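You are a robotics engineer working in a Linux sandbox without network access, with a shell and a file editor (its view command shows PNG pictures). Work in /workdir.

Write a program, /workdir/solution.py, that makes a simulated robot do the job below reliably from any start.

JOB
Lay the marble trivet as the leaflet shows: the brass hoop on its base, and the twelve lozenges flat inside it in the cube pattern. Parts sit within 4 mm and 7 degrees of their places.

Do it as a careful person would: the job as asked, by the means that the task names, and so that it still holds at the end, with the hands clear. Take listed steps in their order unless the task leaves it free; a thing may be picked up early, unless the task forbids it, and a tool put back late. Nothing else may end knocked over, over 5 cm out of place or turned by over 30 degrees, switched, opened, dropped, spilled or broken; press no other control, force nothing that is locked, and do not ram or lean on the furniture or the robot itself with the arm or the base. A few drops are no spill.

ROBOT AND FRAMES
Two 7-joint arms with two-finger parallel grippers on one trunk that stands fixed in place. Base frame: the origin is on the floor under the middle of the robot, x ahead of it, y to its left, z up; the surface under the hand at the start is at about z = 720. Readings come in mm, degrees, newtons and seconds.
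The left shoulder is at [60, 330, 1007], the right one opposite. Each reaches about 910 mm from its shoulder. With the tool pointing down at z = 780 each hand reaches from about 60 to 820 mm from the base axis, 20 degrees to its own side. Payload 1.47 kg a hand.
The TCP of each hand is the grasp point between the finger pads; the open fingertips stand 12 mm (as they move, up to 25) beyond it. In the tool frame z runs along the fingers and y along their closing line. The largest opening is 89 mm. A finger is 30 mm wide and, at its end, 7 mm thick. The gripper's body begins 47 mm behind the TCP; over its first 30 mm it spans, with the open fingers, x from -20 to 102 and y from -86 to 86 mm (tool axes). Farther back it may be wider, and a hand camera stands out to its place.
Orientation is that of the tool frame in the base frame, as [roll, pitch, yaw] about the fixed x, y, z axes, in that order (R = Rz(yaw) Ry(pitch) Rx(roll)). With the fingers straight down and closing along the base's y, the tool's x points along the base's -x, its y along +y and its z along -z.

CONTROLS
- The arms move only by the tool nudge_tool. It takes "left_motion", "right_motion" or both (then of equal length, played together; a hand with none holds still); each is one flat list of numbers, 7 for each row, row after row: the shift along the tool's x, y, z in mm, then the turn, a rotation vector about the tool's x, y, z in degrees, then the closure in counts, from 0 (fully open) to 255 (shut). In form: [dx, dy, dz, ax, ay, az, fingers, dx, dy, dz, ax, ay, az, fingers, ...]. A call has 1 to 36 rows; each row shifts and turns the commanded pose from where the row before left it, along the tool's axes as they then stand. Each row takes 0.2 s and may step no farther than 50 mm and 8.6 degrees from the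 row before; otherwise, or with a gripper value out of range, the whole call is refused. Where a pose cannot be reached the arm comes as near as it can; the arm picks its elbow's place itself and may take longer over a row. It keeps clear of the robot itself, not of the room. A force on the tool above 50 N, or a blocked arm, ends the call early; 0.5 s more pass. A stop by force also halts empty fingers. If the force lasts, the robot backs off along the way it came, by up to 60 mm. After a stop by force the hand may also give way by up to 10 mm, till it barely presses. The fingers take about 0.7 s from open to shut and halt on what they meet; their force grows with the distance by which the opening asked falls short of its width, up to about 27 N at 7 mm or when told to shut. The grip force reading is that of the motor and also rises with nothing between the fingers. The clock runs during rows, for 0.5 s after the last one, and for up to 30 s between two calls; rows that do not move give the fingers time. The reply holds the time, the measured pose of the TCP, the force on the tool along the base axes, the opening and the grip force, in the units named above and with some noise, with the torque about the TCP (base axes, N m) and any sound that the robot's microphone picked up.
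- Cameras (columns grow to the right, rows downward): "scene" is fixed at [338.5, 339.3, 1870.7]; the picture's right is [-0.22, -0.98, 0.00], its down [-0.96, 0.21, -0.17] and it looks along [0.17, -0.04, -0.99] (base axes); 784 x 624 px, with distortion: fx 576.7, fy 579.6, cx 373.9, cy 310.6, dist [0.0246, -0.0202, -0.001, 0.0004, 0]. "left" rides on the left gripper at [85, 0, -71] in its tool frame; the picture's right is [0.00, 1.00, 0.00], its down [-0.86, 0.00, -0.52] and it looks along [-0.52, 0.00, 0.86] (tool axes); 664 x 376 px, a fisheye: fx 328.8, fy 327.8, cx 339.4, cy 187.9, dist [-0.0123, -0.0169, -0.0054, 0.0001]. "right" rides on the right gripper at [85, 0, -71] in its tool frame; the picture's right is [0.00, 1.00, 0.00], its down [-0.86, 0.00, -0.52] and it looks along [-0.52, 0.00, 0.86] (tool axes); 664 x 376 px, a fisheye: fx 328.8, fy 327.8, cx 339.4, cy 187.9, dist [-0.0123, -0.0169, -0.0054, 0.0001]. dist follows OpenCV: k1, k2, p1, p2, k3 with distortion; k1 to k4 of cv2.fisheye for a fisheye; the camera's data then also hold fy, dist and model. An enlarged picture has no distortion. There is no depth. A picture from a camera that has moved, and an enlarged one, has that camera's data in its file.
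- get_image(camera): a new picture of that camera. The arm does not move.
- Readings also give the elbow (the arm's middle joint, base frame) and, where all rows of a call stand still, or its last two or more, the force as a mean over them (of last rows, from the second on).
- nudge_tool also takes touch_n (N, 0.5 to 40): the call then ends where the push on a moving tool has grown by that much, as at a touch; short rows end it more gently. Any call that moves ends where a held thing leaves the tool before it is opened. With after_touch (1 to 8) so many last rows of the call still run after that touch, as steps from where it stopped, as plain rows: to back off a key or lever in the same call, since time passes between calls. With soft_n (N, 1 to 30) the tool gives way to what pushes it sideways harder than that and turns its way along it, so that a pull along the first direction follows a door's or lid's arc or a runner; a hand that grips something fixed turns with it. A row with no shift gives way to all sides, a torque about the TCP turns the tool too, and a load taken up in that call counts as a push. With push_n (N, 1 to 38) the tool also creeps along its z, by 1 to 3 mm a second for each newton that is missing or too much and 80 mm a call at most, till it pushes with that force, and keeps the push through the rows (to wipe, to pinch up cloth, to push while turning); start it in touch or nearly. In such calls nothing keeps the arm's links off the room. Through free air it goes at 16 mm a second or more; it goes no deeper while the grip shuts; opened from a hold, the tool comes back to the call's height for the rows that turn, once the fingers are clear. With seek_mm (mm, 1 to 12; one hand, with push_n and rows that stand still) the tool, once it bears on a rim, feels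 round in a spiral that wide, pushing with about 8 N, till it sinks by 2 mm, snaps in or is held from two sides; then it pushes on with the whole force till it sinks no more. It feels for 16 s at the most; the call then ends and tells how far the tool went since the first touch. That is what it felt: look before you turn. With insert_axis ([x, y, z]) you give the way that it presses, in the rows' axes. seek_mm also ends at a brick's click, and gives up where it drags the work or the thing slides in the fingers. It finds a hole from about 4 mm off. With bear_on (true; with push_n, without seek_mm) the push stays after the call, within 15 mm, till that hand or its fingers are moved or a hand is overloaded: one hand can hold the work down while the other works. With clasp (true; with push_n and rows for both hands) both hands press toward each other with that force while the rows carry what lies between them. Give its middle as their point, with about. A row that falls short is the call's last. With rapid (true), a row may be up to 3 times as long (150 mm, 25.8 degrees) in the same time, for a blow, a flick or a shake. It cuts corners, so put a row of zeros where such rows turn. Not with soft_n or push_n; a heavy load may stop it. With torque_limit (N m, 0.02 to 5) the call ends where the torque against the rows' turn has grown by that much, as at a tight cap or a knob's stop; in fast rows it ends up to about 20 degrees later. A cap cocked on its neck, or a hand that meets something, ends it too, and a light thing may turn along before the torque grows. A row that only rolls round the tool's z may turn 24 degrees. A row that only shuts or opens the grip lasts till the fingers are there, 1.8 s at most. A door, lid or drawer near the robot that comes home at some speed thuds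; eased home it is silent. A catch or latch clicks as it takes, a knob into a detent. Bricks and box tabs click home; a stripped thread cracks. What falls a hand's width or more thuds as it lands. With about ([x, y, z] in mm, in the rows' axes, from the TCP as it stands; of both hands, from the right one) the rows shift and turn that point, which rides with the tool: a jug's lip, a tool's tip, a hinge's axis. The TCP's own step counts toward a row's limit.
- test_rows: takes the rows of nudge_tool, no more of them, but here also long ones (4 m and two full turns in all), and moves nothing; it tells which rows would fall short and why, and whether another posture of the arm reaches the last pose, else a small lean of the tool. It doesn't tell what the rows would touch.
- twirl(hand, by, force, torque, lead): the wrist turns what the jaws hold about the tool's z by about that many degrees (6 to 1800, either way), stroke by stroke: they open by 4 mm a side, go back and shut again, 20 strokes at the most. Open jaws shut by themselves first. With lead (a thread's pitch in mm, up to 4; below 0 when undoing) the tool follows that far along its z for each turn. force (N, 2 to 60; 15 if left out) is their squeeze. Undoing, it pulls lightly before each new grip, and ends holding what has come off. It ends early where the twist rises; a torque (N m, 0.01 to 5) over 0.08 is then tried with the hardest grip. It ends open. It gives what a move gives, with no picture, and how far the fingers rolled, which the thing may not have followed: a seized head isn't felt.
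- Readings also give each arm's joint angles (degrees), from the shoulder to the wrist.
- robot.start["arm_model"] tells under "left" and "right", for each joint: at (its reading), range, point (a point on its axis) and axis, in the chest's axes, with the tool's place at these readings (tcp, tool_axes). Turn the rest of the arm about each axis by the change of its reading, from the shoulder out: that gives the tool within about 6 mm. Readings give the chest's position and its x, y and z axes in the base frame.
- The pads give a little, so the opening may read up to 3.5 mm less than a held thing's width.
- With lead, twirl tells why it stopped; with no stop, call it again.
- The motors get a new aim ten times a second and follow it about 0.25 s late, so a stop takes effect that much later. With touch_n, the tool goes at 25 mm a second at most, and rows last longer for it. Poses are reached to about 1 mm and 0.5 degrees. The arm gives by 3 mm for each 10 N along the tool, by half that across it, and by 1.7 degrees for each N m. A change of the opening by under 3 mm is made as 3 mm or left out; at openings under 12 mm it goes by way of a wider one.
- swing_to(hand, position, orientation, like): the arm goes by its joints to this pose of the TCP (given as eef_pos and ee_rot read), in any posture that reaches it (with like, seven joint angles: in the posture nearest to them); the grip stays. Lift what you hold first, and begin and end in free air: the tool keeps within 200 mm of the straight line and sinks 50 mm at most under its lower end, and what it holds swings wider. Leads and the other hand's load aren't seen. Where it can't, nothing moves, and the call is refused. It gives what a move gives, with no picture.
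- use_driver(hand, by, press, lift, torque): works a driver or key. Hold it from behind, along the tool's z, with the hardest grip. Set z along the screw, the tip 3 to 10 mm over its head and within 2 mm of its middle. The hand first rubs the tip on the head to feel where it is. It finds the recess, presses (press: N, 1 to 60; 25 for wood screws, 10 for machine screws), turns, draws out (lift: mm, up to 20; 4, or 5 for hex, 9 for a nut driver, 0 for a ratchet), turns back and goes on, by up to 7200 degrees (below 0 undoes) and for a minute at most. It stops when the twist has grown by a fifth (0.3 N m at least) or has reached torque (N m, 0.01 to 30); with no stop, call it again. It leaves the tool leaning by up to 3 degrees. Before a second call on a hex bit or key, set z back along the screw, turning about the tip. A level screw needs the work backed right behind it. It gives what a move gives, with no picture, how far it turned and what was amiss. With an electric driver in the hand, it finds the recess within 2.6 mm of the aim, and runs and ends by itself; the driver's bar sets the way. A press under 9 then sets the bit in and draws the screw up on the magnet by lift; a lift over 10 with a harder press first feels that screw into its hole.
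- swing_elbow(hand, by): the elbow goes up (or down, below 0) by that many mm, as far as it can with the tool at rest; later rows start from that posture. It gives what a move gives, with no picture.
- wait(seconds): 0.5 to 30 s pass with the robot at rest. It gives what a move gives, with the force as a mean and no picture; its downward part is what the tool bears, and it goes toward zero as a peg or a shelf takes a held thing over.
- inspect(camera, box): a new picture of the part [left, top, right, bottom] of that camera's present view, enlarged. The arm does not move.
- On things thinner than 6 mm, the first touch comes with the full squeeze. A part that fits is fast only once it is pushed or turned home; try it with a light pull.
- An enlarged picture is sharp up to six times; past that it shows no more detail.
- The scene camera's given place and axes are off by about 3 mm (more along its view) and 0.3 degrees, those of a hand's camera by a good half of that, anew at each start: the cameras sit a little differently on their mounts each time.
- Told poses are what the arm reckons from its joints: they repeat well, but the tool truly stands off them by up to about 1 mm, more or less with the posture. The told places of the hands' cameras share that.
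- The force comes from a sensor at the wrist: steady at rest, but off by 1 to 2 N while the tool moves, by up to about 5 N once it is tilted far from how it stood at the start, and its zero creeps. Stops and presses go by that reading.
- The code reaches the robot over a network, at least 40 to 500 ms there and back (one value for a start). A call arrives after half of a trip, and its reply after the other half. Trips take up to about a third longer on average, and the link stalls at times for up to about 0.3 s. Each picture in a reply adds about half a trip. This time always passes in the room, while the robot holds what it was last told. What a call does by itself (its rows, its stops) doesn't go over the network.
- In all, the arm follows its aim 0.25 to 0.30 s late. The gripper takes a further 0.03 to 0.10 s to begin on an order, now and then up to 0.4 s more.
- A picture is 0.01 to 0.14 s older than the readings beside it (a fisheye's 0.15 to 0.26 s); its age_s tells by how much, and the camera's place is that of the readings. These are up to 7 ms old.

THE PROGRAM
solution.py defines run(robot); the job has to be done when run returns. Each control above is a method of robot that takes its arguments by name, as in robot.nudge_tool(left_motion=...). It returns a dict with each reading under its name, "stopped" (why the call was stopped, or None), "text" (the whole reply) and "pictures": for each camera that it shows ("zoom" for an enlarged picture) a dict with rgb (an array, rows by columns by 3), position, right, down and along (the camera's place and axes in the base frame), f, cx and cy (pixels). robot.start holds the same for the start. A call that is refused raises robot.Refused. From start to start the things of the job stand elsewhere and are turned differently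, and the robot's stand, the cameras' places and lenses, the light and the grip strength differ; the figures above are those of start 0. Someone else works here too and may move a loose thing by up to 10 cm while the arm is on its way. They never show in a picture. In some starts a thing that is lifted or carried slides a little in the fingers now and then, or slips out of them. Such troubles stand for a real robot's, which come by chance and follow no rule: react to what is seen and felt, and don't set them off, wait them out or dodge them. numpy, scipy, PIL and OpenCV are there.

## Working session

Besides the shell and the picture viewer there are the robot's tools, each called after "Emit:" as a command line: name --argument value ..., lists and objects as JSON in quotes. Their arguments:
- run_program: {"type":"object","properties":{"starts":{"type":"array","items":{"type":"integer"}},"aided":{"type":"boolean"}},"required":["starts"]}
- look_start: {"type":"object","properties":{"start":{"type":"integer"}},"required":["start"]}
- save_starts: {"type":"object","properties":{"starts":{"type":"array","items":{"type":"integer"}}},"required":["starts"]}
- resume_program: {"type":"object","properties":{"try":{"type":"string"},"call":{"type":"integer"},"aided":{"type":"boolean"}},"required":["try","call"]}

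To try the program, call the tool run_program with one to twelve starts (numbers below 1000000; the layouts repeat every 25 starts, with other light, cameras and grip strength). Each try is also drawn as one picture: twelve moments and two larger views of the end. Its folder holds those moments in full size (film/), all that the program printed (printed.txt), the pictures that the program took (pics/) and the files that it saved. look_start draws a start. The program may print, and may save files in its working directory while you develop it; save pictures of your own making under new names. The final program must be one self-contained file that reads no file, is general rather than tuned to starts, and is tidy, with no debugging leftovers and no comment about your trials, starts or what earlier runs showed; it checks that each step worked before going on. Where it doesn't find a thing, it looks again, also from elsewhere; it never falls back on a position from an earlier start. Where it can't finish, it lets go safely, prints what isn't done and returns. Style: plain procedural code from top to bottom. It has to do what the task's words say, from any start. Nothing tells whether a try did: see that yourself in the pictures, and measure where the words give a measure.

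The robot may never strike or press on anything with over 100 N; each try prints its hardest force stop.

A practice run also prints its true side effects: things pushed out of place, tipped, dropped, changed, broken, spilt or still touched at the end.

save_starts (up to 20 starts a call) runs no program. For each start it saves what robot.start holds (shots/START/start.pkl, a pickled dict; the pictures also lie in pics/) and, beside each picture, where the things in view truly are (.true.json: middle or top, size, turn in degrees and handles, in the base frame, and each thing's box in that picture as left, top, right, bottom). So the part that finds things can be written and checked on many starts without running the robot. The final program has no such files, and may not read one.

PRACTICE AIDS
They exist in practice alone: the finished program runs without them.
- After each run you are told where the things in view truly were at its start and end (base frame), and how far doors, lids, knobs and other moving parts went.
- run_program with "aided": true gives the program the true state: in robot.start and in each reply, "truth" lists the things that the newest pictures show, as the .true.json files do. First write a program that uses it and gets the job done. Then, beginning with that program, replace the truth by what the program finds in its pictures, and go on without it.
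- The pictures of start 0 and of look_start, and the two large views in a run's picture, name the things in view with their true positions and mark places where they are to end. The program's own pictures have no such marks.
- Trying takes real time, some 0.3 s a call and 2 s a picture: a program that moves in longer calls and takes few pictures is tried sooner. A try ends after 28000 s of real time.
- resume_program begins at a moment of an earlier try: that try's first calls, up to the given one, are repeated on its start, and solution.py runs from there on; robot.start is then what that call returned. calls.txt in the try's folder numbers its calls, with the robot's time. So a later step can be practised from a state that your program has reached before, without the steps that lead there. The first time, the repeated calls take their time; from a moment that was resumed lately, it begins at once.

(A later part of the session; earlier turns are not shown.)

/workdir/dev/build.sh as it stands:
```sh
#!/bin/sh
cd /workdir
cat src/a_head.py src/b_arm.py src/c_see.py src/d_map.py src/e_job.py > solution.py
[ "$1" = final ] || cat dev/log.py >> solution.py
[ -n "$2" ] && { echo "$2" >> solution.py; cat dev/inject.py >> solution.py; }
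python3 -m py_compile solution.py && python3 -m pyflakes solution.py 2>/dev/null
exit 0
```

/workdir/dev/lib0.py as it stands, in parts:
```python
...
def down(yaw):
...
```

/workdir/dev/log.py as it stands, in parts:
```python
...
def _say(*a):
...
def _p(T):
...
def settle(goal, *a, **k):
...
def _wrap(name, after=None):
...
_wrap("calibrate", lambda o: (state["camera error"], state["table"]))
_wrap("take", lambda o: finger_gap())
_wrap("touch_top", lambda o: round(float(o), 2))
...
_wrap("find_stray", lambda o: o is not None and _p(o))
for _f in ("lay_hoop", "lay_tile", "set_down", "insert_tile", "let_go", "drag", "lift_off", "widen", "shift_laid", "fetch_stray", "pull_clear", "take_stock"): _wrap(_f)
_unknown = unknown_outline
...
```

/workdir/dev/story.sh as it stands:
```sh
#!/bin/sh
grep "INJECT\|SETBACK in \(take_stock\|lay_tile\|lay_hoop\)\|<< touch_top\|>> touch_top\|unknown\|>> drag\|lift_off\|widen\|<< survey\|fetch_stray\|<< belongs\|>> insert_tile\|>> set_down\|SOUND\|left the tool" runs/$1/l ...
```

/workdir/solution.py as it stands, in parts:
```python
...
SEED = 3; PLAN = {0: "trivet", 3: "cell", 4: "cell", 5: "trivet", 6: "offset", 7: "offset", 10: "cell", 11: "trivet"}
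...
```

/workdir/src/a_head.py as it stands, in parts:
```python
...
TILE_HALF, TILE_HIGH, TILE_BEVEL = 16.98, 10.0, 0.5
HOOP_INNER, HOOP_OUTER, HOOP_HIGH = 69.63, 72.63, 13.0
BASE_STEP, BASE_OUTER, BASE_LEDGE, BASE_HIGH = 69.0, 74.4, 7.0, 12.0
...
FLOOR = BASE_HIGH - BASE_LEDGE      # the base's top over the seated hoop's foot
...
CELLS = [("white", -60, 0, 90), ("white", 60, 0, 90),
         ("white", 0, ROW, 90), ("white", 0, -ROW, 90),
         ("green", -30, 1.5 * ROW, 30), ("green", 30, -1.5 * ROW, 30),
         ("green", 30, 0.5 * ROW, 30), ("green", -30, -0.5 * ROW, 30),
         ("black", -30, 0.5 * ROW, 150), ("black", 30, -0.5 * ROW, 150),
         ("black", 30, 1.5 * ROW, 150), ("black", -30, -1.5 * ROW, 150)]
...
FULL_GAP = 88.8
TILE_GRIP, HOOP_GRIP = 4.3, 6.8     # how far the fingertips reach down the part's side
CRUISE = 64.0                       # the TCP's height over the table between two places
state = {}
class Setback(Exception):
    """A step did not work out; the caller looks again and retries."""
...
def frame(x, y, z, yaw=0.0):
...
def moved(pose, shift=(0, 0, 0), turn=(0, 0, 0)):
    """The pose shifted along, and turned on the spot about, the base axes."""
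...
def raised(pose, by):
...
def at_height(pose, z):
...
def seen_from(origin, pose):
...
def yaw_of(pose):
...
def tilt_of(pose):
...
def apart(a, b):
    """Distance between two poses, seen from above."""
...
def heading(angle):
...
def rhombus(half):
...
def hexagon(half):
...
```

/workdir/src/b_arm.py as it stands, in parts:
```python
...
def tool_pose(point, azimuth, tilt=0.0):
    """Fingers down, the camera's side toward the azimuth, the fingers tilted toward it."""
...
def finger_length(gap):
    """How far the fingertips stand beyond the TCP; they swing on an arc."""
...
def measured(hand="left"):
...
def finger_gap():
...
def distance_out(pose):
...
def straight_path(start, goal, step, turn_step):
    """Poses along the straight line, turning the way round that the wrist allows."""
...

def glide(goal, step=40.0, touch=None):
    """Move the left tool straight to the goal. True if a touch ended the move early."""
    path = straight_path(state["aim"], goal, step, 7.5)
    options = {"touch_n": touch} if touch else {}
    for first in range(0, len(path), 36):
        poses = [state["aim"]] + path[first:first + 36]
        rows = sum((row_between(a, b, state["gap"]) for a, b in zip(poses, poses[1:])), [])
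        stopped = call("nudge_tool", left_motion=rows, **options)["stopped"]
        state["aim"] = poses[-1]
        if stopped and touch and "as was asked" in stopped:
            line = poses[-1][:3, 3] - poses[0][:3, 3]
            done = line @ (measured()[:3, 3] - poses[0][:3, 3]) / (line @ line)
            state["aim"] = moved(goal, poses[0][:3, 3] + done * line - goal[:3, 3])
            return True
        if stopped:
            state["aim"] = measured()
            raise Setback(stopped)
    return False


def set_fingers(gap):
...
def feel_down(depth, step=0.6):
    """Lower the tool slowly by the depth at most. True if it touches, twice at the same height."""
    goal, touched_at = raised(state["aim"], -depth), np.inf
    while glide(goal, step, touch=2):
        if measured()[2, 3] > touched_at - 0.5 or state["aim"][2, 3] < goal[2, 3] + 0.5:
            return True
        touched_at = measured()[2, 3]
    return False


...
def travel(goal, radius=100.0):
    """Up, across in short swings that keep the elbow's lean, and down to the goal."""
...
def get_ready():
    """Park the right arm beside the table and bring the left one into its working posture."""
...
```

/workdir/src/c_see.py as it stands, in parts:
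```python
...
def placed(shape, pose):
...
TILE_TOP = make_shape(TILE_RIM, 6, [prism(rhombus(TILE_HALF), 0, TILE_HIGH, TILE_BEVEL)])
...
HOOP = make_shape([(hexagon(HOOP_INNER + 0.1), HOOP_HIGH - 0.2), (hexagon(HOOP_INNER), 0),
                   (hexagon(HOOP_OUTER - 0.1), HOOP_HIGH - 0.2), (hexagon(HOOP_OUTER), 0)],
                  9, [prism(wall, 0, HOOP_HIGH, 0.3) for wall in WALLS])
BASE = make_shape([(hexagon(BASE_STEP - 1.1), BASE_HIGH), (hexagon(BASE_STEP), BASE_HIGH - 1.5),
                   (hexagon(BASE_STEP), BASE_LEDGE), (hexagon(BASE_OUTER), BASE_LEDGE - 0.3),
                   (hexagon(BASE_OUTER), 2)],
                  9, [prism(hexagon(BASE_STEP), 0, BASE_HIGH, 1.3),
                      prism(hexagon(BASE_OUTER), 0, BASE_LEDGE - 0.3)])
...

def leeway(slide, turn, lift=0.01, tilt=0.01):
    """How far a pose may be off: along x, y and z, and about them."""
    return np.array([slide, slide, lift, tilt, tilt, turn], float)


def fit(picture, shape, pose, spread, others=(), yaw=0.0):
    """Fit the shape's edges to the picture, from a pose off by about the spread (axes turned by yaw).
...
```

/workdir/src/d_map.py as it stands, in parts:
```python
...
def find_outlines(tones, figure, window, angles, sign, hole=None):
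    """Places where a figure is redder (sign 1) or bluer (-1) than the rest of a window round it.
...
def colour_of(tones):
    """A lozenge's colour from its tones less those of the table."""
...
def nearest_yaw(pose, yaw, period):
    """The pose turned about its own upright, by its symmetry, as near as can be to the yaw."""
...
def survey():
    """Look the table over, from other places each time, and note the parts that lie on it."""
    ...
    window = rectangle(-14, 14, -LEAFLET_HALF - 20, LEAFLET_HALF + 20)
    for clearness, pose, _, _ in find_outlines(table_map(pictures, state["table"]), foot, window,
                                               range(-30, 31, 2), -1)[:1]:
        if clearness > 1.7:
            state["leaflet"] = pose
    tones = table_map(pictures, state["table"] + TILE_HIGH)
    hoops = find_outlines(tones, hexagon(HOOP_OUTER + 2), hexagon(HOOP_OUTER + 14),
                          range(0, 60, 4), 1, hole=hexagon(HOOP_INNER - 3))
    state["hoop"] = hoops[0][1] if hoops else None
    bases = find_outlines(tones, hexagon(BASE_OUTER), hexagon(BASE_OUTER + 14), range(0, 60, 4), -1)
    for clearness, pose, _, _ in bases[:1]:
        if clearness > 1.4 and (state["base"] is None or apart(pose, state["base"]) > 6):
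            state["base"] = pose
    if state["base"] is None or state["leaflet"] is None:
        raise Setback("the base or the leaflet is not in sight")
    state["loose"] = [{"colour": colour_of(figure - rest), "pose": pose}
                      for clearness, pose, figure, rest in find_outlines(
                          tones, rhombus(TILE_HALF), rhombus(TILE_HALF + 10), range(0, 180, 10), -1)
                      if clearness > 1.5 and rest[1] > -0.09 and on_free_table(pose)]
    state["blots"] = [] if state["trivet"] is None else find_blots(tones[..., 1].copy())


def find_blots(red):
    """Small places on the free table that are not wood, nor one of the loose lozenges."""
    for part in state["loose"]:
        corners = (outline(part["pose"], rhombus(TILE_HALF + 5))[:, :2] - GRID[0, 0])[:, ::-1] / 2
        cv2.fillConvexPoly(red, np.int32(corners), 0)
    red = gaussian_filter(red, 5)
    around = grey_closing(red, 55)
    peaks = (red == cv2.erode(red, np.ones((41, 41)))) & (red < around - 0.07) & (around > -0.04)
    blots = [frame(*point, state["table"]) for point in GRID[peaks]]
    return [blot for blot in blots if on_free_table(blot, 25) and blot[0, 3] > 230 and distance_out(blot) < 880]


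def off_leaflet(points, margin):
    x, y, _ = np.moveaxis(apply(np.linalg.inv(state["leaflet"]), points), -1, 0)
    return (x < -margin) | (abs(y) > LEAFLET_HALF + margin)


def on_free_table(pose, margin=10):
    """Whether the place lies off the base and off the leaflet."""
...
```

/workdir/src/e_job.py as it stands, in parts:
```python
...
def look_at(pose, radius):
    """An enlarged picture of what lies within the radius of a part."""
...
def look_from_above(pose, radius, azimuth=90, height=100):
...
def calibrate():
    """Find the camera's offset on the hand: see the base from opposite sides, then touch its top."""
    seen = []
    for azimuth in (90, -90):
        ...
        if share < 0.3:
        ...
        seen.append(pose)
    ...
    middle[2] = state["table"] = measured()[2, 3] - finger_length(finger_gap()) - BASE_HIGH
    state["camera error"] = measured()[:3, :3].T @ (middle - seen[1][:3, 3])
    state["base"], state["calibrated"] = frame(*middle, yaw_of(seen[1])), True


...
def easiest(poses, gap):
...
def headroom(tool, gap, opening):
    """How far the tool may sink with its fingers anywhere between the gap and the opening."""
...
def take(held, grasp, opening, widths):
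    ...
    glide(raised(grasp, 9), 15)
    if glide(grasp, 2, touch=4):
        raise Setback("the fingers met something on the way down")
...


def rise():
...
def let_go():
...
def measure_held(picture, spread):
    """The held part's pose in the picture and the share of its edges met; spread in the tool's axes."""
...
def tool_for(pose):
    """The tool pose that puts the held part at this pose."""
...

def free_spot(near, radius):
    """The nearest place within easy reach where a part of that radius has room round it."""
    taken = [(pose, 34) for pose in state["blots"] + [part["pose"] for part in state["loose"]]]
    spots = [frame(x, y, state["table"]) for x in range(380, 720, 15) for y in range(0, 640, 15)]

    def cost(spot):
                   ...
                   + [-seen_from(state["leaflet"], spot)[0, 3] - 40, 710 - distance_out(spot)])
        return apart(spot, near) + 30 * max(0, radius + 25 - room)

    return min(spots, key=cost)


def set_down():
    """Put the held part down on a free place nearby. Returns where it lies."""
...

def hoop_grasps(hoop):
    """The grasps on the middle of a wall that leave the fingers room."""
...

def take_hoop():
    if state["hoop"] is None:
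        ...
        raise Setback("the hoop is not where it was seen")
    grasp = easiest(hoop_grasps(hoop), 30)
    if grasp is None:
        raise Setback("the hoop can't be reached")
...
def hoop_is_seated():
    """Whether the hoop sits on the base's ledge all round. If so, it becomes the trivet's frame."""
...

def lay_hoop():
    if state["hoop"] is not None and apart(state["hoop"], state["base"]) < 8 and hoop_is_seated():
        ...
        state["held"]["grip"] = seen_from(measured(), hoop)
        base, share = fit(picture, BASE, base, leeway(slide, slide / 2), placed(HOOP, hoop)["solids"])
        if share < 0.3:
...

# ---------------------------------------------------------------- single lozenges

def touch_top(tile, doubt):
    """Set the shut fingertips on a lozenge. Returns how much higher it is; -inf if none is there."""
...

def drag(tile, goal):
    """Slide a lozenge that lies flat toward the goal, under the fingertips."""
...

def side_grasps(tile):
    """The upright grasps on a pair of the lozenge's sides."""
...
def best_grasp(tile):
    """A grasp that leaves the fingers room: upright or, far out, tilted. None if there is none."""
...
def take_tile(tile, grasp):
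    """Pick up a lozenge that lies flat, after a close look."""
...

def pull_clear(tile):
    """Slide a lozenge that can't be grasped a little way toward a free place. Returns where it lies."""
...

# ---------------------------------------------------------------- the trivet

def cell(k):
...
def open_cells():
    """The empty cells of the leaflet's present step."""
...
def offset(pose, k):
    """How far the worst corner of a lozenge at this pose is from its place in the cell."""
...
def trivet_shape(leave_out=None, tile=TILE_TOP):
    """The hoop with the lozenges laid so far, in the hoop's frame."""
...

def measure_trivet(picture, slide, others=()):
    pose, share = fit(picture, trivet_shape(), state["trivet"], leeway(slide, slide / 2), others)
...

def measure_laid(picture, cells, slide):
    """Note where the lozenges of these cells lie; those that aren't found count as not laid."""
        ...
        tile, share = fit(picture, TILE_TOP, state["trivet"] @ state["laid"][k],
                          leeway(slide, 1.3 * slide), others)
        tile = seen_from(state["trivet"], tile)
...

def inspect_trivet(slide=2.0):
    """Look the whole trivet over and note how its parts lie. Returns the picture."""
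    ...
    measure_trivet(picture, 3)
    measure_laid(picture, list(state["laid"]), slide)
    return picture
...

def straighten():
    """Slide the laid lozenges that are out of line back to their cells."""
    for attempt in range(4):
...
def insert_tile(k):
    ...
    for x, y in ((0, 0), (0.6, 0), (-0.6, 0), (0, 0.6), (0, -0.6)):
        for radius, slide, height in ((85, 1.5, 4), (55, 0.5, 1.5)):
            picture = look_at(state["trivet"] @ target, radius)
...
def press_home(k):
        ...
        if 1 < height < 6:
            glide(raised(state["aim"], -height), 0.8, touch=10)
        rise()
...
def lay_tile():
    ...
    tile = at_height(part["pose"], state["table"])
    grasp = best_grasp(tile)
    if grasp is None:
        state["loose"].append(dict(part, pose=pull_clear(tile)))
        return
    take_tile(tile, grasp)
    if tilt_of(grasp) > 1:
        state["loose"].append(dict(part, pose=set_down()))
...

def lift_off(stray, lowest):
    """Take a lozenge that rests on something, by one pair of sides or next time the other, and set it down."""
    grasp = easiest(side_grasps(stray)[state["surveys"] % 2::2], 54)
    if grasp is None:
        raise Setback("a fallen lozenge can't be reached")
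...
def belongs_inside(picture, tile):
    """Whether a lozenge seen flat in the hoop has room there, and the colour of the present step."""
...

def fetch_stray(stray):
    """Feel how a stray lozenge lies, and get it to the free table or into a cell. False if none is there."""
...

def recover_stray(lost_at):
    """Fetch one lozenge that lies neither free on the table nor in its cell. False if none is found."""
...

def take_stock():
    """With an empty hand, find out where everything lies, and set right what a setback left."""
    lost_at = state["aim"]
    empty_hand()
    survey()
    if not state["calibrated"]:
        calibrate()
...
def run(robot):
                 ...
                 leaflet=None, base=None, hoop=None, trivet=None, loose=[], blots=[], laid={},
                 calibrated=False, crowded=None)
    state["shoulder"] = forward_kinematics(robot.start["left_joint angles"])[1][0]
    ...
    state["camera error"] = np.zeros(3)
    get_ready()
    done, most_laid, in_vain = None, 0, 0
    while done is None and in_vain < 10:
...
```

```bash
cd /workdir; cp -r src src_v2; python3 - <<'E'
def edit(f,pairs):
    s=open('src/'+f).read()
    for a,b in pairs:
        assert s.count(a)==1,(f,a,s.count(a))
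        s=s.replace(a,b)
    open('src/'+f,'w').write(s)
def between(f,a,b):
    s=open('src/'+f).read(); i=s.index(a); return s[i:s.index(b,i)]

edit('a_head.py',[("TILE_GRIP, HOOP_GRIP = 4.3, 6.8 ","TILE_GRIP, HOOP_GRIP = 4.3, 10.8")])
edit('b_arm.py',[
('''def glide(goal, step=40.0, touch=None):
    """Move the left tool straight to the goal. True if a touch ended the move early."""
    path = straight_path(state["aim"], goal, step, 7.5)
    options = {"touch_n": touch} if touch else {}
''','''def glide(goal, step=40.0, **options):
    """Move the left tool straight to the goal. True if a touch ended the move early."""
    path = straight_path(state["aim"], goal, step, 7.5)
'''),
('if stopped and touch and "as was asked" in stopped:','if stopped and "touch_n" in options and "as was asked" in stopped:'),
('glide(goal, step, touch=2)','glide(goal, step, touch_n=2)'),
])
edit('d_map.py',[
(between('d_map.py','    state["hoop"] = hoops[0][1]','def find_blots'),
'''    state["hoop"] = hoops[0][1] if hoops else None
    if state["trivet"] is None:
        find_base(tones)
    elif state["hoop"] is not None and 8 < apart(state["hoop"], state["trivet"]) < 130:
        state["base"] = nearest_yaw(state["hoop"], yaw_of(state["trivet"]), 60)
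        state["trivet"] = raised(state["base"], BASE_LEDGE)
    if state["base"] is None or state["leaflet"] is None:
        raise Setback("the base or the leaflet is not in sight")
    doubtful, state["doubtful"] = state["doubtful"], None
    state["loose"] = [{"colour": colour_of(figure - rest), "pose": pose}
                      for clearness, pose, figure, rest in find_outlines(
                          tones, rhombus(TILE_HALF), rhombus(TILE_HALF + 10), range(0, 180, 10), -1)
                      if clearness > 1.5 and rest[1] > -0.09 and on_free_table(pose)
                      and (doubtful is None or apart(pose, doubtful) > 8)]
    state["blots"] = [] if state["trivet"] is None else find_blots(tones[..., 1].copy())


def find_base(tones):
    """Note where the base lies if it has not been measured there; the hoop on it would mislead."""
    tones = np.clip(tones, np.float32([-9, -0.12, -9]), np.float32([9, 0, 9]))
    for clearness, pose, _, _ in find_outlines(tones, hexagon(BASE_OUTER), hexagon(BASE_OUTER + 14),
                                               range(0, 60, 4), -1):
        if clearness > 1.6 and pose[0, 3] > 300 and distance_out(pose) < 800:
            bare = state["hoop"] is None or apart(pose, state["hoop"]) > 100
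            if state["base"] is None or bare and apart(pose, state["base"]) > 8:
                state["base"], state["calibrated"] = pose, False
            return


''')])
edit('e_job.py',[
('state["camera error"] = measured()','state["camera error"] += measured()'),
('glide(grasp, 2, touch=4)','glide(grasp, 2, touch_n=4)'),
('0.8, touch=10)','0.8, touch_n=10)'),
('''        return apart(spot, near) + 30 * max(0, radius + 25 - room)
''','''        room = min(room, apart(toward(near, spot), state["base"]) - 95 + radius)
        return apart(spot, near) + 30 * max(0, radius + 25 - room)
'''),
('''def free_spot(near, radius):
    """The nearest place within easy reach where a part of that radius has room round it."""
''','''def toward(pose, place):
    """The pose shifted a short way toward the place."""
    way = np.r_[(place - pose)[:2, 3], 0]
    return moved(pose, way * min(1, 45 / (np.linalg.norm(way) + 1)))


def free_spot(near, radius):
    """The nearest place in easy reach, not over the base, where a part of that radius has room."""
'''),
(between('e_job.py','def hoop_grasps','def take_hoop'),
'''def hoop_grasp(hoop):
    """A grasp on the middle of a wall, as deep as the fingers have room for. None if there is none."""
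    wall = (HOOP_INNER + HOOP_OUTER) / 2
    for depth in (HOOP_GRIP, HOOP_GRIP - 2, HOOP_GRIP - 4):
        z = HOOP_HIGH - depth + finger_length(0)
        grasps = [hoop @ frame(0, 0, 0, turn) @ tool_pose((0, side * wall, z), 0)
                  for turn in range(0, 360, 60) for side in (1, -1)]
        grasp = easiest([grasp for grasp in grasps if headroom(grasp, 0, 24) > 0], 30)
        if grasp is not None:
            return grasp
    return None


'''),
('grasp = easiest(hoop_grasps(hoop), 30)','grasp = hoop_grasp(hoop)'),
(between('e_job.py','def lay_hoop','# ---------------------------------------------------------------- single'),
'''def measure_held_hoop(picture):
    """Note how the hoop hangs in the fingers. Returns its pose."""
    hoop, share = max(measure_held(picture, [2, 1, 2, 2, 2, 1]),
                      measure_held(picture, [4, 2, 5, 5, 5, 1]), key=lambda found: found[1])
    if share < 0.4:
        raise Setback("the hoop is not in the fingers as it should be")
    state["held"]["grip"] = seen_from(measured(), hoop)
    if tilt_of(state["held"]["grip"]) > 9:
        raise Setback("the hoop has slid in the fingers")
    return hoop


def lay_hoop():
    if state["hoop"] is not None and apart(state["hoop"], state["base"]) < 8 and hoop_is_seated():
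        return
    take_hoop()
    glide(raised(state["aim"], 15))
    measure_held_hoop(look_at(measured() @ state["held"]["grip"], 110))
    over = easiest([tool_for(state["base"] @ frame(0, 0, BASE_HIGH + 40, turn))
                    for turn in range(0, 360, 60)], 3)
    if over is None:
        raise Setback("the base can't be reached")
    travel(over, 170)
    for height, slide in ((12, 4), (5, 1.5), (2.5, 1)):
        picture = look_at(raised(state["base"], height), 110)
        hoop = measure_held_hoop(picture)
        base, share = fit(picture, BASE, state["base"], leeway(slide, slide / 2),
                          placed(HOOP, hoop)["solids"])
        if share < 0.3:
            raise Setback("the base is not where it was seen")
        state["base"], seat = base, nearest_yaw(raised(base, BASE_LEDGE), yaw_of(hoop), 60)
        settle(tool_for(raised(seat, FLOOR + height)), 0.22 * height)
    feel_down(min(headroom(measured(), 0, 16), FLOOR + 3))
    let_go()
    if not hoop_is_seated():
        raise Setback("the hoop is not seated")


'''),
(between('e_job.py','def drag(','def side_grasps'),
'''def slide(tile, goal, **options):
    """With the fingertips on a lozenge, press on it and slide it toward the goal."""
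    glide(raised(state["aim"], -2), 1)
    glide(nearest_yaw(goal, yaw_of(tile), 180) @ seen_from(tile, state["aim"]), 3, **options)
    state["aim"] = measured()
    rise()


def drag(tile, goal):
    """Slide a lozenge that lies flat toward the goal."""
    if abs(touch_top(tile, 6)) > 2.5:
        raise Setback("a lozenge does not lie where it was seen")
    slide(tile, goal)


'''),
(between('e_job.py','def pull_clear','# ---------------------------------------------------------------- the trivet'),''),
('''    grasp = best_grasp(tile)
    if grasp is None:
        state["loose"].append(dict(part, pose=pull_clear(tile)))
        return
    take_tile(tile, grasp)
    if tilt_of''','''    grasp, state["doubtful"] = best_grasp(tile), tile
    if grasp is None:
        goal = toward(tile, free_spot(tile, 34))
        drag(tile, goal)
        state["loose"].append(dict(part, pose=goal))
        return
    take_tile(tile, grasp)
    state["doubtful"] = None
    if tilt_of'''),
(between('e_job.py','def lift_off','    if grasp is None:'),
'''def lift_off(stray, lowest):
    """Take a lozenge that rests on something, by either pair of sides in turn, and set it down."""
    grasp = easiest(side_grasps(stray)[state["fetches"] // 2 % 2::2], 54)
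'''),
(between('e_job.py','def fetch_stray','def recover_stray'),
'''def nearest_cell(tile):
    return min(open_cells(), key=lambda k: offset(seen_from(state["trivet"], tile), k))


def sort_in(stray):
    """Count a lozenge that lies flat in the hoop as laid, or take it out. False if it is no stray."""
    picture = look_from_above(state["trivet"], 110)
    tile, share = fit(picture, TILE_TOP, stray, leeway(3.5, 4),
                      placed(trivet_shape(), state["trivet"])["solids"])
    if share < 0.35 or not belongs_inside(picture, tile):
        return False
    pose, grasp, k = seen_from(state["trivet"], tile), best_grasp(tile), nearest_cell(tile)
    if grasp is None or offset(pose, k) < 8:
        state["laid"][k] = pose
        straighten()
    else:
        take_tile(tile, grasp)
        set_down()
    return True


def fetch_stray(stray):
    """Feel how a stray lozenge lies, then slide it or lift it, by turns. False if none is there."""
    inside = apart(stray, state["trivet"]) < HOOP_INNER
    flat = at_height(stray, state["table"] + BASE_HIGH * inside)
    height = touch_top(flat, 32 - BASE_HIGH * inside)
    if height < -2.5 or inside and height < 1:
        rise()
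        return height > -2.5 and sort_in(flat)
    state["fetches"] += 1
    if height > 1 and state["fetches"] % 2 == inside:
        rise()
        lift_off(raised(flat, height), flat[2, 3] + min(height, TILE_HIGH) + 0.8)
    elif inside:
        slide(flat, state["trivet"] @ cell(nearest_cell(flat)))
    else:
        slide(flat, toward(flat, free_spot(flat, 34)), push_n=5)
    return True


'''),
(between('e_job.py','    survey()\n    if not state["calibrated"]','    straighten()\n    if state["crowded"]'),
'''    for tries_left in range(5, -1, -1):
        survey()
        if not state["calibrated"]:
            calibrate()
        if state["trivet"] is None:
            return
        inspect_trivet()
        if len(state["loose"]) + len(state["laid"]) >= len(CELLS):
            state["fetches"] = 0
            break
        if not (tries_left and recover_stray(lost_at)):
            break
'''),
('calibrated=False, crowded=None)','calibrated=False, crowded=None, doubtful=None, fetches=0, ready=False)'),
('''    get_ready()
    done,''','''    done,'''),
('''    take_stock()
    if state["trivet"] is None:
        lay_hoop()''','''    if not state["ready"]:
        get_ready()
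        state["ready"] = True
    take_stock()
    if state["trivet"] is None:
        lay_hoop()'''),
])
s=open('src/e_job.py').read()
import re
s=s.replace('for height, slide in ((12, 4)','for height, doubt in ((12, 4)').replace('leeway(slide, slide / 2)','leeway(doubt, doubt / 2)').replace('def measure_trivet(picture, slide,','def measure_trivet(picture, doubt,').replace('def measure_laid(picture, cells, slide)','def measure_laid(picture, cells, doubt)').replace('leeway(slide, 1.3 * slide)','leeway(doubt, 1.3 * doubt)').replace('def inspect_trivet(slide=2.0)','def inspect_trivet(doubt=2.0)').replace('list(state["laid"]), slide)','list(state["laid"]), doubt)').replace('for radius, slide, height in','for radius, doubt, height in').replace('measure_trivet(picture, slide,','measure_trivet(picture, doubt,')
open('src/e_job.py','w').write(s)
s=open('src/c_see.py').read()
s=s.replace('def leeway(slide, turn','def leeway(shift, turn').replace('[slide, slide, lift','[shift, shift, lift')
open('src/c_see.py','w').write(s)
s=open('dev/log.py').read()
s=s.replace('"pull_clear", ','"slide", "sort_in", ').replace('_wrap("take", lambda o: finger_gap())','_wrap("take", lambda o: (finger_gap(), state["reading"]["left_grip_force"], state["reading"]["left_wrist_torque"]))')
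open('dev/log.py','w').write(s)
s=open('dev/story.sh').read().replace('>> drag','>> slide\\|sort_in');open('dev/story.sh','w').write(s)
E
grep -n "slide" src/*.py | cut -c1-140
cat >> dev/inject.py <<'E'

if "HOOPS" in globals():
    _mh = measure_held_hoop
    _count = [0, 0]
    def measure_held_hoop(picture):
        out = _mh(picture)
        rng = np.random.default_rng(SEED + _count[0] + int(state["robot"].start["left_eef_pos"][0] * 10))
        if _count[0] < len(HOOPS):
            kind = HOOPS[_count[0]]; _count[0] += 1
            far = {"cock": rng.uniform(3, 12), "part": rng.uniform(25, 110), "tiles": rng.uniform(150, 220)}[kind]
            place = moved(state["base"], far * heading(rng.uniform(100, 260)))
            over = easiest([tool_for(place @ frame(0, 0, BASE_HIGH + 40, t + rng.normal() * 4)) for t in range(0, 360, 60)], 3)
            travel(over, 170)
            _say("INJECT hoop", kind, _p(place))
            set_fingers(15); state["held"] = None
            raise Setback("injected hoop " + kind)
        return out
if "STOP_AT" in globals():
    _lt = lay_tile
    def lay_tile():
        if len(state["laid"]) >= STOP_AT:
            raise KeyboardInterrupt
        _lt()
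    _dj = do_the_job
    def do_the_job():
        try:
            return _dj()
        except KeyboardInterrupt:
            return False
E
dev/build.sh dev 'SEED = 3; PLAN = {}; STOP_AT = 0'
```

```text
src/e_job.py:246:def slide(tile, goal, **options):
src/e_job.py:247:    """With the fingertips on a lozenge, press on it and slide it toward the goal."""
src/e_job.py:258:    slide(tile, goal)
src/e_job.py:537:    """Feel how a stray lozenge lies, then slide it or lift it, by turns. False if none is there."""
src/e_job.py:549:        slide(flat, state["trivet"] @ cell(nearest_cell(flat)))
src/e_job.py:551:        slide(flat, toward(flat, free_spot(flat, 34)), push_n=5)
```

```bash
cd /workdir; python3 - <<'E'
s=open('src/e_job.py').read()
a=s.index('def free_spot');b=s.index('def set_down')
s=s[:a]+'''def free_spot(part, radius):
    """The nearest place in easy reach where the part has room; one on the table can't cross the base."""
    taken = [(pose, 34) for pose in state["blots"] + [other["pose"] for other in state["loose"]]]
    spots = [frame(x, y, state["table"]) for x in range(380, 720, 15) for y in range(0, 640, 15)]

    def cost(spot):
        room = min([apart(spot, pose) - size for pose, size in taken + [(state["base"], 86)]]
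                   + [-seen_from(state["leaflet"], spot)[0, 3] - 40, 710 - distance_out(spot)])
        crossing = max(0, 120 - apart(toward(part, spot), state["base"])) * (part[2, 3] < spot[2, 3] + 1)
        return apart(spot, part) + 30 * max(0, radius + 25 - room) + 20 * crossing

    return min(spots, key=cost)


'''+s[b:]
open('src/e_job.py','w').write(s)
E
dev/build.sh dev 'SEED = 3; PLAN = {}; STOP_AT = 0'
```

```text
(no output)
```

Emit:
run_program --starts '[13,1,7,9,14,20]'

```text
start 13: the program ran to its end; ended at 100 s after 76 calls; force stops 0; side effects: none; picture: runs/021_start13/film.png
truly, at the start (base frame, mm): brass hoop middle [580.0, 606.0, 726.0], turned 86.0 degrees; marble lozenge middle [413.0, 106.0, 725.0], turned 97.0 degrees; marble lozenge middle [496.0, 280.0, 725.0], turned -43.0 degrees; marble lozenge middle [724.0, 68.0, 725.0], turned -25.0 degrees; marble lozenge middle [591.0, 186.0, 725.0], turned 78.0 degrees; marble lozenge middle [463.0, 193.0, 725.0], turned -172.0 degrees; marble lozenge middle [702.0, 482.0, 725.0], turned -74.0 degrees; marble lozenge middle [704.0, -105.0, 725.0], turned -140.0 degrees; marble lozenge middle [779.0, 441.0, 725.0], turned 100.0 degrees; marble lozenge middle [535.0, -92.0, 725.0], turned 25.0 degrees; marble lozenge middle [754.0, 618.0, 725.0], turned 27.0 degrees; marble lozenge middle [531.0, -13.0, 725.0], turned -170.0 degrees; marble lozenge middle [836.0, -4.0, 725.0], turned 84.0 degrees; trivet base middle [655.0, 330.0, 726.0], turned -90.0 degrees
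truly, at the end (base frame, mm): brass hoop middle [655.0, 330.0, 733.0], turned 30.0 degrees; marble lozenge middle [413.0, 106.0, 725.0], turned 97.0 degrees; marble lozenge middle [496.0, 280.0, 725.0], turned -43.0 degrees; marble lozenge middle [724.0, 68.0, 725.0], turned -25.0 degrees; marble lozenge middle [591.0, 186.0, 725.0], turned 78.0 degrees; marble lozenge middle [463.0, 193.0, 725.0], turned -172.0 degrees; marble lozenge middle [702.0, 482.0, 725.0], turned -74.0 degrees; marble lozenge middle [704.0, -105.0, 725.0], turned -140.0 degrees; marble lozenge middle [779.0, 441.0, 725.0], turned 100.0 degrees; marble lozenge middle [535.0, -92.0, 725.0], turned 25.0 degrees; marble lozenge middle [754.0, 618.0, 725.0], turned 27.0 degrees; marble lozenge middle [531.0, -13.0, 725.0], turned -170.0 degrees; marble lozenge middle [836.0, -4.0, 725.0], turned 84.0 degrees; trivet base middle [655.0, 330.0, 726.0], turned -90.0 degrees; leaflet middle [948.0, 328.0, 853.0], turned -90.0 degrees
Not done: all cells are filled, but their colours don't look like the leaflet's.

start 1: the program ran to its end; ended at 107 s after 77 calls; force stops 0; side effects: none; picture: runs/021_start1/film.png
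truly, at the start (base frame, mm): brass hoop middle [577.0, 591.0, 726.0], turned -71.0 degrees; marble lozenge middle [696.0, -68.0, 725.0], turned 159.0 degrees; marble lozenge middle [441.0, 276.0, 725.0], turned -66.0 degrees; marble lozenge middle [469.0, -10.0, 725.0], turned 26.0 degrees; marble lozenge middle [381.0, 154.0, 725.0], turned -24.0 degrees; marble lozenge middle [719.0, 155.0, 725.0], turned 167.0 degrees; marble lozenge middle [810.0, 680.0, 725.0], turned 10.0 degrees; marble lozenge middle [521.0, 158.0, 725.0], turned 110.0 degrees; marble lozenge middle [731.0, 322.0, 725.0], turned -108.0 degrees; marble lozenge middle [582.0, 31.0, 725.0], turned 99.0 degrees; marble lozenge middle [722.0, 534.0, 725.0], turned -90.0 degrees; marble lozenge middle [678.0, 43.0, 725.0], turned 34.0 degrees; marble lozenge middle [581.0, -80.0, 725.0], turned -162.0 degrees; trivet base middle [605.0, 330.0, 726.0], turned -90.0 degrees
truly, at the end (base frame, mm): brass hoop middle [605.0, 330.0, 733.0], turned -90.0 degrees; marble lozenge middle [696.0, -68.0, 725.0], turned 159.0 degrees; marble lozenge middle [441.0, 276.0, 725.0], turned -66.0 degrees; marble lozenge middle [469.0, -10.0, 725.0], turned 26.0 degrees; marble lozenge middle [381.0, 154.0, 725.0], turned -24.0 degrees; marble lozenge middle [719.0, 155.0, 725.0], turned 167.0 degrees; marble lozenge middle [810.0, 680.0, 725.0], turned 10.0 degrees; marble lozenge middle [521.0, 158.0, 725.0], turned 110.0 degrees; marble lozenge middle [731.0, 322.0, 725.0], turned -108.0 degrees; marble lozenge middle [582.0, 31.0, 725.0], turned 99.0 degrees; marble lozenge middle [722.0, 534.0, 725.0], turned -90.0 degrees; marble lozenge middle [678.0, 43.0, 725.0], turned 34.0 degrees; marble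 lozenge middle [581.0, -80.0, 725.0], turned -162.0 degrees; trivet base middle [605.0, 330.0, 726.0], turned -90.0 degrees; leaflet middle [888.0, 285.0, 853.0], turned -91.0 degrees
Not done: all cells are filled, but their colours don't look like the leaflet's.

start 7: the program ran to its end; ended at 100 s after 77 calls; force stops 0; side effects: none; picture: runs/021_start7/film.png
truly, at the start (base frame, mm): brass hoop middle [432.0, 608.0, 726.0], turned 78.0 degrees; marble lozenge middle [727.0, 68.0, 725.0], turned 168.0 degrees; marble lozenge middle [513.0, 170.0, 725.0], turned 175.0 degrees; marble lozenge middle [622.0, -92.0, 725.0], turned 104.0 degrees; marble lozenge middle [465.0, 306.0, 725.0], turned 21.0 degrees; marble lozenge middle [520.0, 75.0, 725.0], turned -85.0 degrees; marble lozenge middle [670.0, 570.0, 725.0], turned 5.0 degrees; marble lozenge middle [533.0, -82.0, 725.0], turned 96.0 degrees; marble lozenge middle [660.0, 151.0, 725.0], turned -86.0 degrees; marble lozenge middle [591.0, 6.0, 725.0], turned 91.0 degrees; marble lozenge middle [778.0, 593.0, 725.0], turned -103.0 degrees; marble lozenge middle [727.0, 467.0, 725.0], turned 169.0 degrees; marble lozenge middle [733.0, 167.0, 725.0], turned 117.0 degrees; trivet base middle [605.0, 330.0, 726.0], turned -90.0 degrees
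truly, at the end (base frame, mm): brass hoop middle [605.0, 330.0, 733.0], turned 30.0 degrees; marble lozenge middle [727.0, 68.0, 725.0], turned 168.0 degrees; marble lozenge middle [513.0, 170.0, 725.0], turned 175.0 degrees; marble lozenge middle [622.0, -92.0, 725.0], turned 104.0 degrees; marble lozenge middle [465.0, 306.0, 725.0], turned 21.0 degrees; marble lozenge middle [520.0, 75.0, 725.0], turned -85.0 degrees; marble lozenge middle [670.0, 570.0, 725.0], turned 5.0 degrees; marble lozenge middle [533.0, -82.0, 725.0], turned 96.0 degrees; marble lozenge middle [660.0, 151.0, 725.0], turned -86.0 degrees; marble lozenge middle [591.0, 6.0, 725.0], turned 91.0 degrees; marble lozenge middle [778.0, 593.0, 725.0], turned -103.0 degrees; marble lozenge middle [727.0, 467.0, 725.0], turned 169.0 degrees; marble lozenge middle [733.0, 167.0, 725.0], turned 117.0 degrees; trivet base middle [605.0, 330.0, 726.0], turned -90.0 degrees; leaflet middle [889.0, 310.0, 853.0], turned -90.0 degrees
Not done: all cells are filled, but their colours don't look like the leaflet's.

start 9: the program ran to its end; ended at 110 s after 80 calls; force stops 0; side effects: none; picture: runs/021_start9/film.png
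truly, at the start (base frame, mm): brass hoop middle [526.0, 635.0, 726.0], turned -41.0 degrees; marble lozenge middle [592.0, -68.0, 725.0], turned 37.0 degrees; marble lozenge middle [702.0, -90.0, 725.0], turned -32.0 degrees; marble lozenge middle [422.0, -61.0, 725.0], turned -101.0 degrees; marble lozenge middle [420.0, 208.0, 725.0], turned -138.0 degrees; marble lozenge middle [422.0, 452.0, 725.0], turned 166.0 degrees; marble lozenge middle [804.0, 590.0, 725.0], turned -174.0 degrees; marble lozenge middle [542.0, 55.0, 725.0], turned -5.0 degrees; marble lozenge middle [737.0, 325.0, 725.0], turned 168.0 degrees; marble lozenge middle [709.0, 67.0, 725.0], turned -158.0 degrees; marble lozenge middle [719.0, 737.0, 725.0], turned -114.0 degrees; marble lozenge middle [662.0, 191.0, 725.0], turned -101.0 degrees; marble lozenge middle [580.0, 182.0, 725.0], turned -172.0 degrees; trivet base middle [605.0, 330.0, 726.0], turned -90.0 degrees
truly, at the end (base frame, mm): brass hoop middle [605.0, 330.0, 733.0], turned -90.0 degrees; marble lozenge middle [592.0, -68.0, 725.0], turned 37.0 degrees; marble lozenge middle [702.0, -90.0, 725.0], turned -32.0 degrees; marble lozenge middle [422.0, -61.0, 725.0], turned -101.0 degrees; marble lozenge middle [420.0, 208.0, 725.0], turned -138.0 degrees; marble lozenge middle [422.0, 452.0, 725.0], turned 166.0 degrees; marble lozenge middle [804.0, 590.0, 725.0], turned -174.0 degrees; marble lozenge middle [542.0, 55.0, 725.0], turned -5.0 degrees; marble lozenge middle [737.0, 325.0, 725.0], turned 168.0 degrees; marble lozenge middle [709.0, 67.0, 725.0], turned -158.0 degrees; marble lozenge middle [719.0, 737.0, 725.0], turned -114.0 degrees; marble lozenge middle [662.0, 191.0, 725.0], turned -101.0 degrees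; marble lozenge middle [580.0, 182.0, 725.0], turned -172.0 degrees; trivet base middle [605.0, 330.0, 726.0], turned -90.0 degrees; leaflet middle [892.0, 288.0, 853.0], turned -92.0 degrees
Not done: all cells are filled, but their colours don't look like the leaflet's.

start 14: the program ran to its end; ended at 101 s after 78 calls; force stops 0; side effects: none; picture: runs/021_start14/film.png
truly, at the start (base frame, mm): brass hoop middle [568.0, 625.0, 726.0], turned 137.0 degrees; marble lozenge middle [393.0, 147.0, 725.0], turned -80.0 degrees; marble lozenge middle [534.0, 445.0, 725.0], turned -104.0 degrees; marble lozenge middle [744.0, 125.0, 725.0], turned 95.0 degrees; marble lozenge middle [600.0, 234.0, 725.0], turned -29.0 degrees; marble lozenge middle [482.0, 348.0, 725.0], turned 78.0 degrees; marble lozenge middle [798.0, 451.0, 725.0], turned -74.0 degrees; marble lozenge middle [447.0, -29.0, 725.0], turned 101.0 degrees; marble lozenge middle [800.0, 739.0, 725.0], turned 82.0 degrees; marble lozenge middle [633.0, 0.0, 725.0], turned -39.0 degrees; marble lozenge middle [747.0, 609.0, 725.0], turned -20.0 degrees; marble lozenge middle [771.0, 220.0, 725.0], turned 179.0 degrees; marble lozenge middle [526.0, 133.0, 725.0], turned -164.0 degrees; trivet base middle [655.0, 380.0, 726.0], turned -90.0 degrees
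truly, at the end (base frame, mm): brass hoop middle [655.0, 380.0, 733.0], turned 90.0 degrees; marble lozenge middle [393.0, 147.0, 725.0], turned -80.0 degrees; marble lozenge middle [534.0, 445.0, 725.0], turned -104.0 degrees; marble lozenge middle [744.0, 125.0, 725.0], turned 95.0 degrees; marble lozenge middle [600.0, 234.0, 725.0], turned -29.0 degrees; marble lozenge middle [482.0, 348.0, 725.0], turned 78.0 degrees; marble lozenge middle [798.0, 451.0, 725.0], turned -74.0 degrees; marble lozenge middle [447.0, -29.0, 725.0], turned 101.0 degrees; marble lozenge middle [800.0, 739.0, 725.0], turned 82.0 degrees; marble lozenge middle [633.0, 0.0, 725.0], turned -39.0 degrees; marble lozenge middle [747.0, 609.0, 725.0], turned -20.0 degrees; marble lozenge middle [771.0, 220.0, 725.0], turned 179.0 degrees; marble lozenge middle [526.0, 133.0, 725.0], turned -164.0 degrees; trivet base middle [655.0, 380.0, 726.0], turned -90.0 degrees; leaflet middle [945.0, 380.0, 853.0], turned -89.0 degrees
Not done: all cells are filled, but their colours don't look like the leaflet's.

start 20: the program ran to its end; ended at 104 s after 74 calls; force stops 0; side effects: none; picture: runs/021_start20/film.png
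truly, at the start (base frame, mm): brass hoop middle [547.0, 590.0, 726.0], turned -177.0 degrees; marble lozenge middle [353.0, 110.0, 725.0], turned 88.0 degrees; marble lozenge middle [461.0, 462.0, 725.0], turned -152.0 degrees; marble lozenge middle [607.0, -6.0, 725.0], turned 32.0 degrees; marble lozenge middle [473.0, -44.0, 725.0], turned -6.0 degrees; marble lozenge middle [475.0, 255.0, 725.0], turned -34.0 degrees; marble lozenge middle [685.0, 475.0, 725.0], turned -61.0 degrees; marble lozenge middle [696.0, -32.0, 725.0], turned 112.0 degrees; marble lozenge middle [736.0, 310.0, 725.0], turned -58.0 degrees; marble lozenge middle [605.0, 108.0, 725.0], turned -47.0 degrees; marble lozenge middle [793.0, 623.0, 725.0], turned -43.0 degrees; marble lozenge middle [713.0, 156.0, 725.0], turned 91.0 degrees; marble lozenge middle [507.0, 163.0, 725.0], turned -143.0 degrees; trivet base middle [605.0, 330.0, 726.0], turned -90.0 degrees
truly, at the end (base frame, mm): brass hoop middle [605.0, 330.0, 733.0], turned 150.0 degrees; marble lozenge middle [353.0, 110.0, 725.0], turned 88.0 degrees; marble lozenge middle [461.0, 462.0, 725.0], turned -152.0 degrees; marble lozenge middle [607.0, -6.0, 725.0], turned 32.0 degrees; marble lozenge middle [473.0, -44.0, 725.0], turned -6.0 degrees; marble lozenge middle [475.0, 255.0, 725.0], turned -34.0 degrees; marble lozenge middle [685.0, 475.0, 725.0], turned -61.0 degrees; marble lozenge middle [696.0, -32.0, 725.0], turned 112.0 degrees; marble lozenge middle [736.0, 310.0, 725.0], turned -58.0 degrees; marble lozenge middle [605.0, 108.0, 725.0], turned -47.0 degrees; marble lozenge middle [793.0, 623.0, 725.0], turned -43.0 degrees; marble lozenge middle [713.0, 156.0, 725.0], turned 91.0 degrees; marble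 lozenge middle [507.0, 163.0, 725.0], turned -143.0 degrees; trivet base middle [605.0, 330.0, 726.0], turned -90.0 degrees; leaflet middle [889.0, 310.0, 853.0], turned -90.0 degrees
Not done: all cells are filled, but their colours don't look like the leaflet's.
```

```bash
cd /workdir; for r in runs/021_*; do echo "$r $(grep -m1 '<< take ' $r/log.txt | cut -c14-80)"; grep 'measure_held HOOP' $r/log.txt | sed 's/.*tilt/tilt/' | cut -c1-80 | sed -n '1,4p'; grep 'lay_hoop BASE\|hoop_is_seated' $r/log.txt | sed 's/.*\(BASE\|HOOP\)/\1/; s/yaw.*d \[/d [/' | sed -n '1p;4p' ; grep -A1 feel_down $r/log.txt | tail -2 | head -1| cut -c1-150; done
```

```text
runs/021_start1 < take (3.1, 19.4, [-0.09, -0.14, -0.02])
tilt 1.85) d [ 0.09  0.38 -4.  ] [-1.45 -0.   -0.01] share 0.60
tilt 1.82) d [ 0.08  0.41 -4.04] [-1.42 -0.01 -0.01] share 0.60
tilt 0.39) d [ 0.03  0.43 -0.26] [-0.24 -0.08  0.01] share 0.59
tilt 0.40) d [ 0.03  0.43 -0.24] [-0.25 -0.06  0.01] share 0.58
BASE (603.40 329.78 719.61 d [0.   0.25 0.  ] [ 0.    0.   -0.02] share 0.56
HOOP (603.46 329.84 726.94 d [-0.14 -1.04  0.33] [ 0.1   0.39 -0.07] share 0.80
[67 p12 94s]    feel_down aim [640.   268.13 757.09] off [-0.2  -0.43 -0.09] [-0.09  0.15 -0.33] F [-0.4, -1.5, -1.0]
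runs/021_start13 < take (3.2, 18.0, [-0.03, 0.11, -0.01])
tilt 2.57) d [ 0.02  0.61 -4.31] [ 2.16 -0.34 -0.1 ] share 0.76
tilt 2.56) d [ 0.02  0.6  -4.33] [ 2.16 -0.35 -0.1 ] share 0.76
tilt 0.56) d [-0.48 -0.73  0.56] [ 0.18  0.3  -0.03] share 0.73
tilt 0.56) d [-0.48 -0.72  0.57] [ 0.18  0.3  -0.03] share 0.73
BASE (654.86 329.11 720.30 d [ 0.18 -0.24  0.  ] [-0.    0.    0.07] share 0.64
HOOP (654.86 329.14 727.67 d [-0.45 -0.18  0.37] [ 0.02  0.28 -0.27] share 0.78
[66 p12 88s]    feel_down aim [618.89 391.44 758.56] off [ 0.21  0.16 -0.26] [-0.09  0.03  0.12] F [-1.8, 1.1, -1.5]
runs/021_start14 < take (3.2, 25.7, [-0.01, 0.09, -0.01])
tilt 1.38) d [-0.11  0.07 -1.81] [ 1.18  0.04 -0.23] share 0.85
tilt 1.38) d [-0.11  0.07 -1.81] [ 1.18  0.04 -0.23] share 0.86
tilt 0.26) d [ 0.3   0.13 -0.21] [ 0.15 -0.16  0.21] share 0.85
tilt 0.25) d [ 0.3   0.13 -0.2 ] [ 0.15 -0.16  0.22] share 0.85
BASE (655.39 380.04 720.38 d [ 0.1  -0.16  0.  ] [-0.    0.   -0.11] share 0.73
HOOP (655.80 379.82 728.01 d [0.24 0.16 0.63] [ 0.08  0.3  -0.12] share 0.81
[68 p12 88s]    feel_down aim [619.66 441.59 757.75] off [0.04 0.31 0.05] [ 0.2  -0.06 -0.3 ] F [-0.8, 1.5, -1.0]
runs/021_start20 < take (3.1, 25.2, [0.02, 0.07, 0.0])
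tilt 0.89) d [-0.43  0.19 -1.8 ] [ 0.89 -0.14 -0.12] share 0.86
tilt 0.92) d [-0.42  0.25 -1.74] [ 0.91 -0.15 -0.12] share 0.86
tilt 0.59) d [ 0.38  0.25 -0.13] [ 0.4  0.1 -0. ] share 0.85
tilt 0.59) d [ 0.38  0.26 -0.13] [0.4 0.1 0. ] share 0.85
BASE (605.92 328.80 720.59 d [ 0.63 -0.11  0.  ] [-0.01  0.   -0.16] share 0.66
HOOP (605.53 328.60 727.61 d [-0.7   0.02  0.02] [-0.28  0.01 -0.03] share 0.80
[64 p12 90s]    feel_down aim [569.98 390.24 758.29] off [-0.48  0.26  0.01] [ 0.16 -0.28 -0.14] F [-0.1, 0.3, -1.6]
runs/021_start7 < take (2.7, 25.0, [0.03, 0.13, 0.0])
tilt 0.89) d [-0.01  0.36 -1.65] [ 0.85 -0.46 -0.18] share 0.80
tilt 0.89) d [-0.01  0.36 -1.67] [ 0.84 -0.47 -0.18] share 0.80
tilt 0.26) d [ 0.18 -0.15 -0.07] [0.2  0.09 0.  ] share 0.82
tilt 0.26) d [ 0.19 -0.15 -0.07] [0.2  0.09 0.  ] share 0.82
BASE (605.27 329.20 719.99 d [ 0.79 -0.44  0.  ] [-0.01  0.    0.18] share 0.61
HOOP (605.02 329.05 727.52 d [-0.37 -0.18  0.52] [-0.13 -0.05  0.01] share 0.81
[67 p12 87s]    feel_down aim [570.16 391.14 758.4 ] off [-0.56  0.26  0.  ] [ 0.02 -0.02 -0.04] F [-1.1, 0.8, -0.5]
runs/021_start9 < take (3.1, 24.2, [0.05, 0.16, 0.0])
tilt 1.68) d [-0.26  0.4  -2.39] [ 1.38 -0.27 -0.01] share 0.80
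tilt 1.69) d [-0.26  0.4  -2.38] [ 1.39 -0.26 -0.02] share 0.80
tilt 0.39) d [-0.15 -0.34 -0.15] [0.29 0.16 0.09] share 0.79
tilt 0.39) d [-0.15 -0.35 -0.15] [0.29 0.16 0.09] share 0.79
BASE (605.15 330.38 720.21 d [ 0.32 -0.11 -0.  ] [ 0.  0. -0.] share 0.69
HOOP (604.48 330.34 727.61 d [-0.62  0.21  0.41] [ 0.09  0.34 -0.16] share 0.88
[70 p12 96s]    feel_down aim [569.14 392.11 757.83] off [-0.34 -0.01 -0.13] [-0.01 -0.07 -0.12] F [0.3, -0.2, -1.7]
```

```bash
cd /workdir; dev/build.sh dev 'SEED = 3; PLAN = {}; STOP_AT = 1; HOOPS = ["tiles", "part", "cock", "cock"]'
```

```text
(no output)
```

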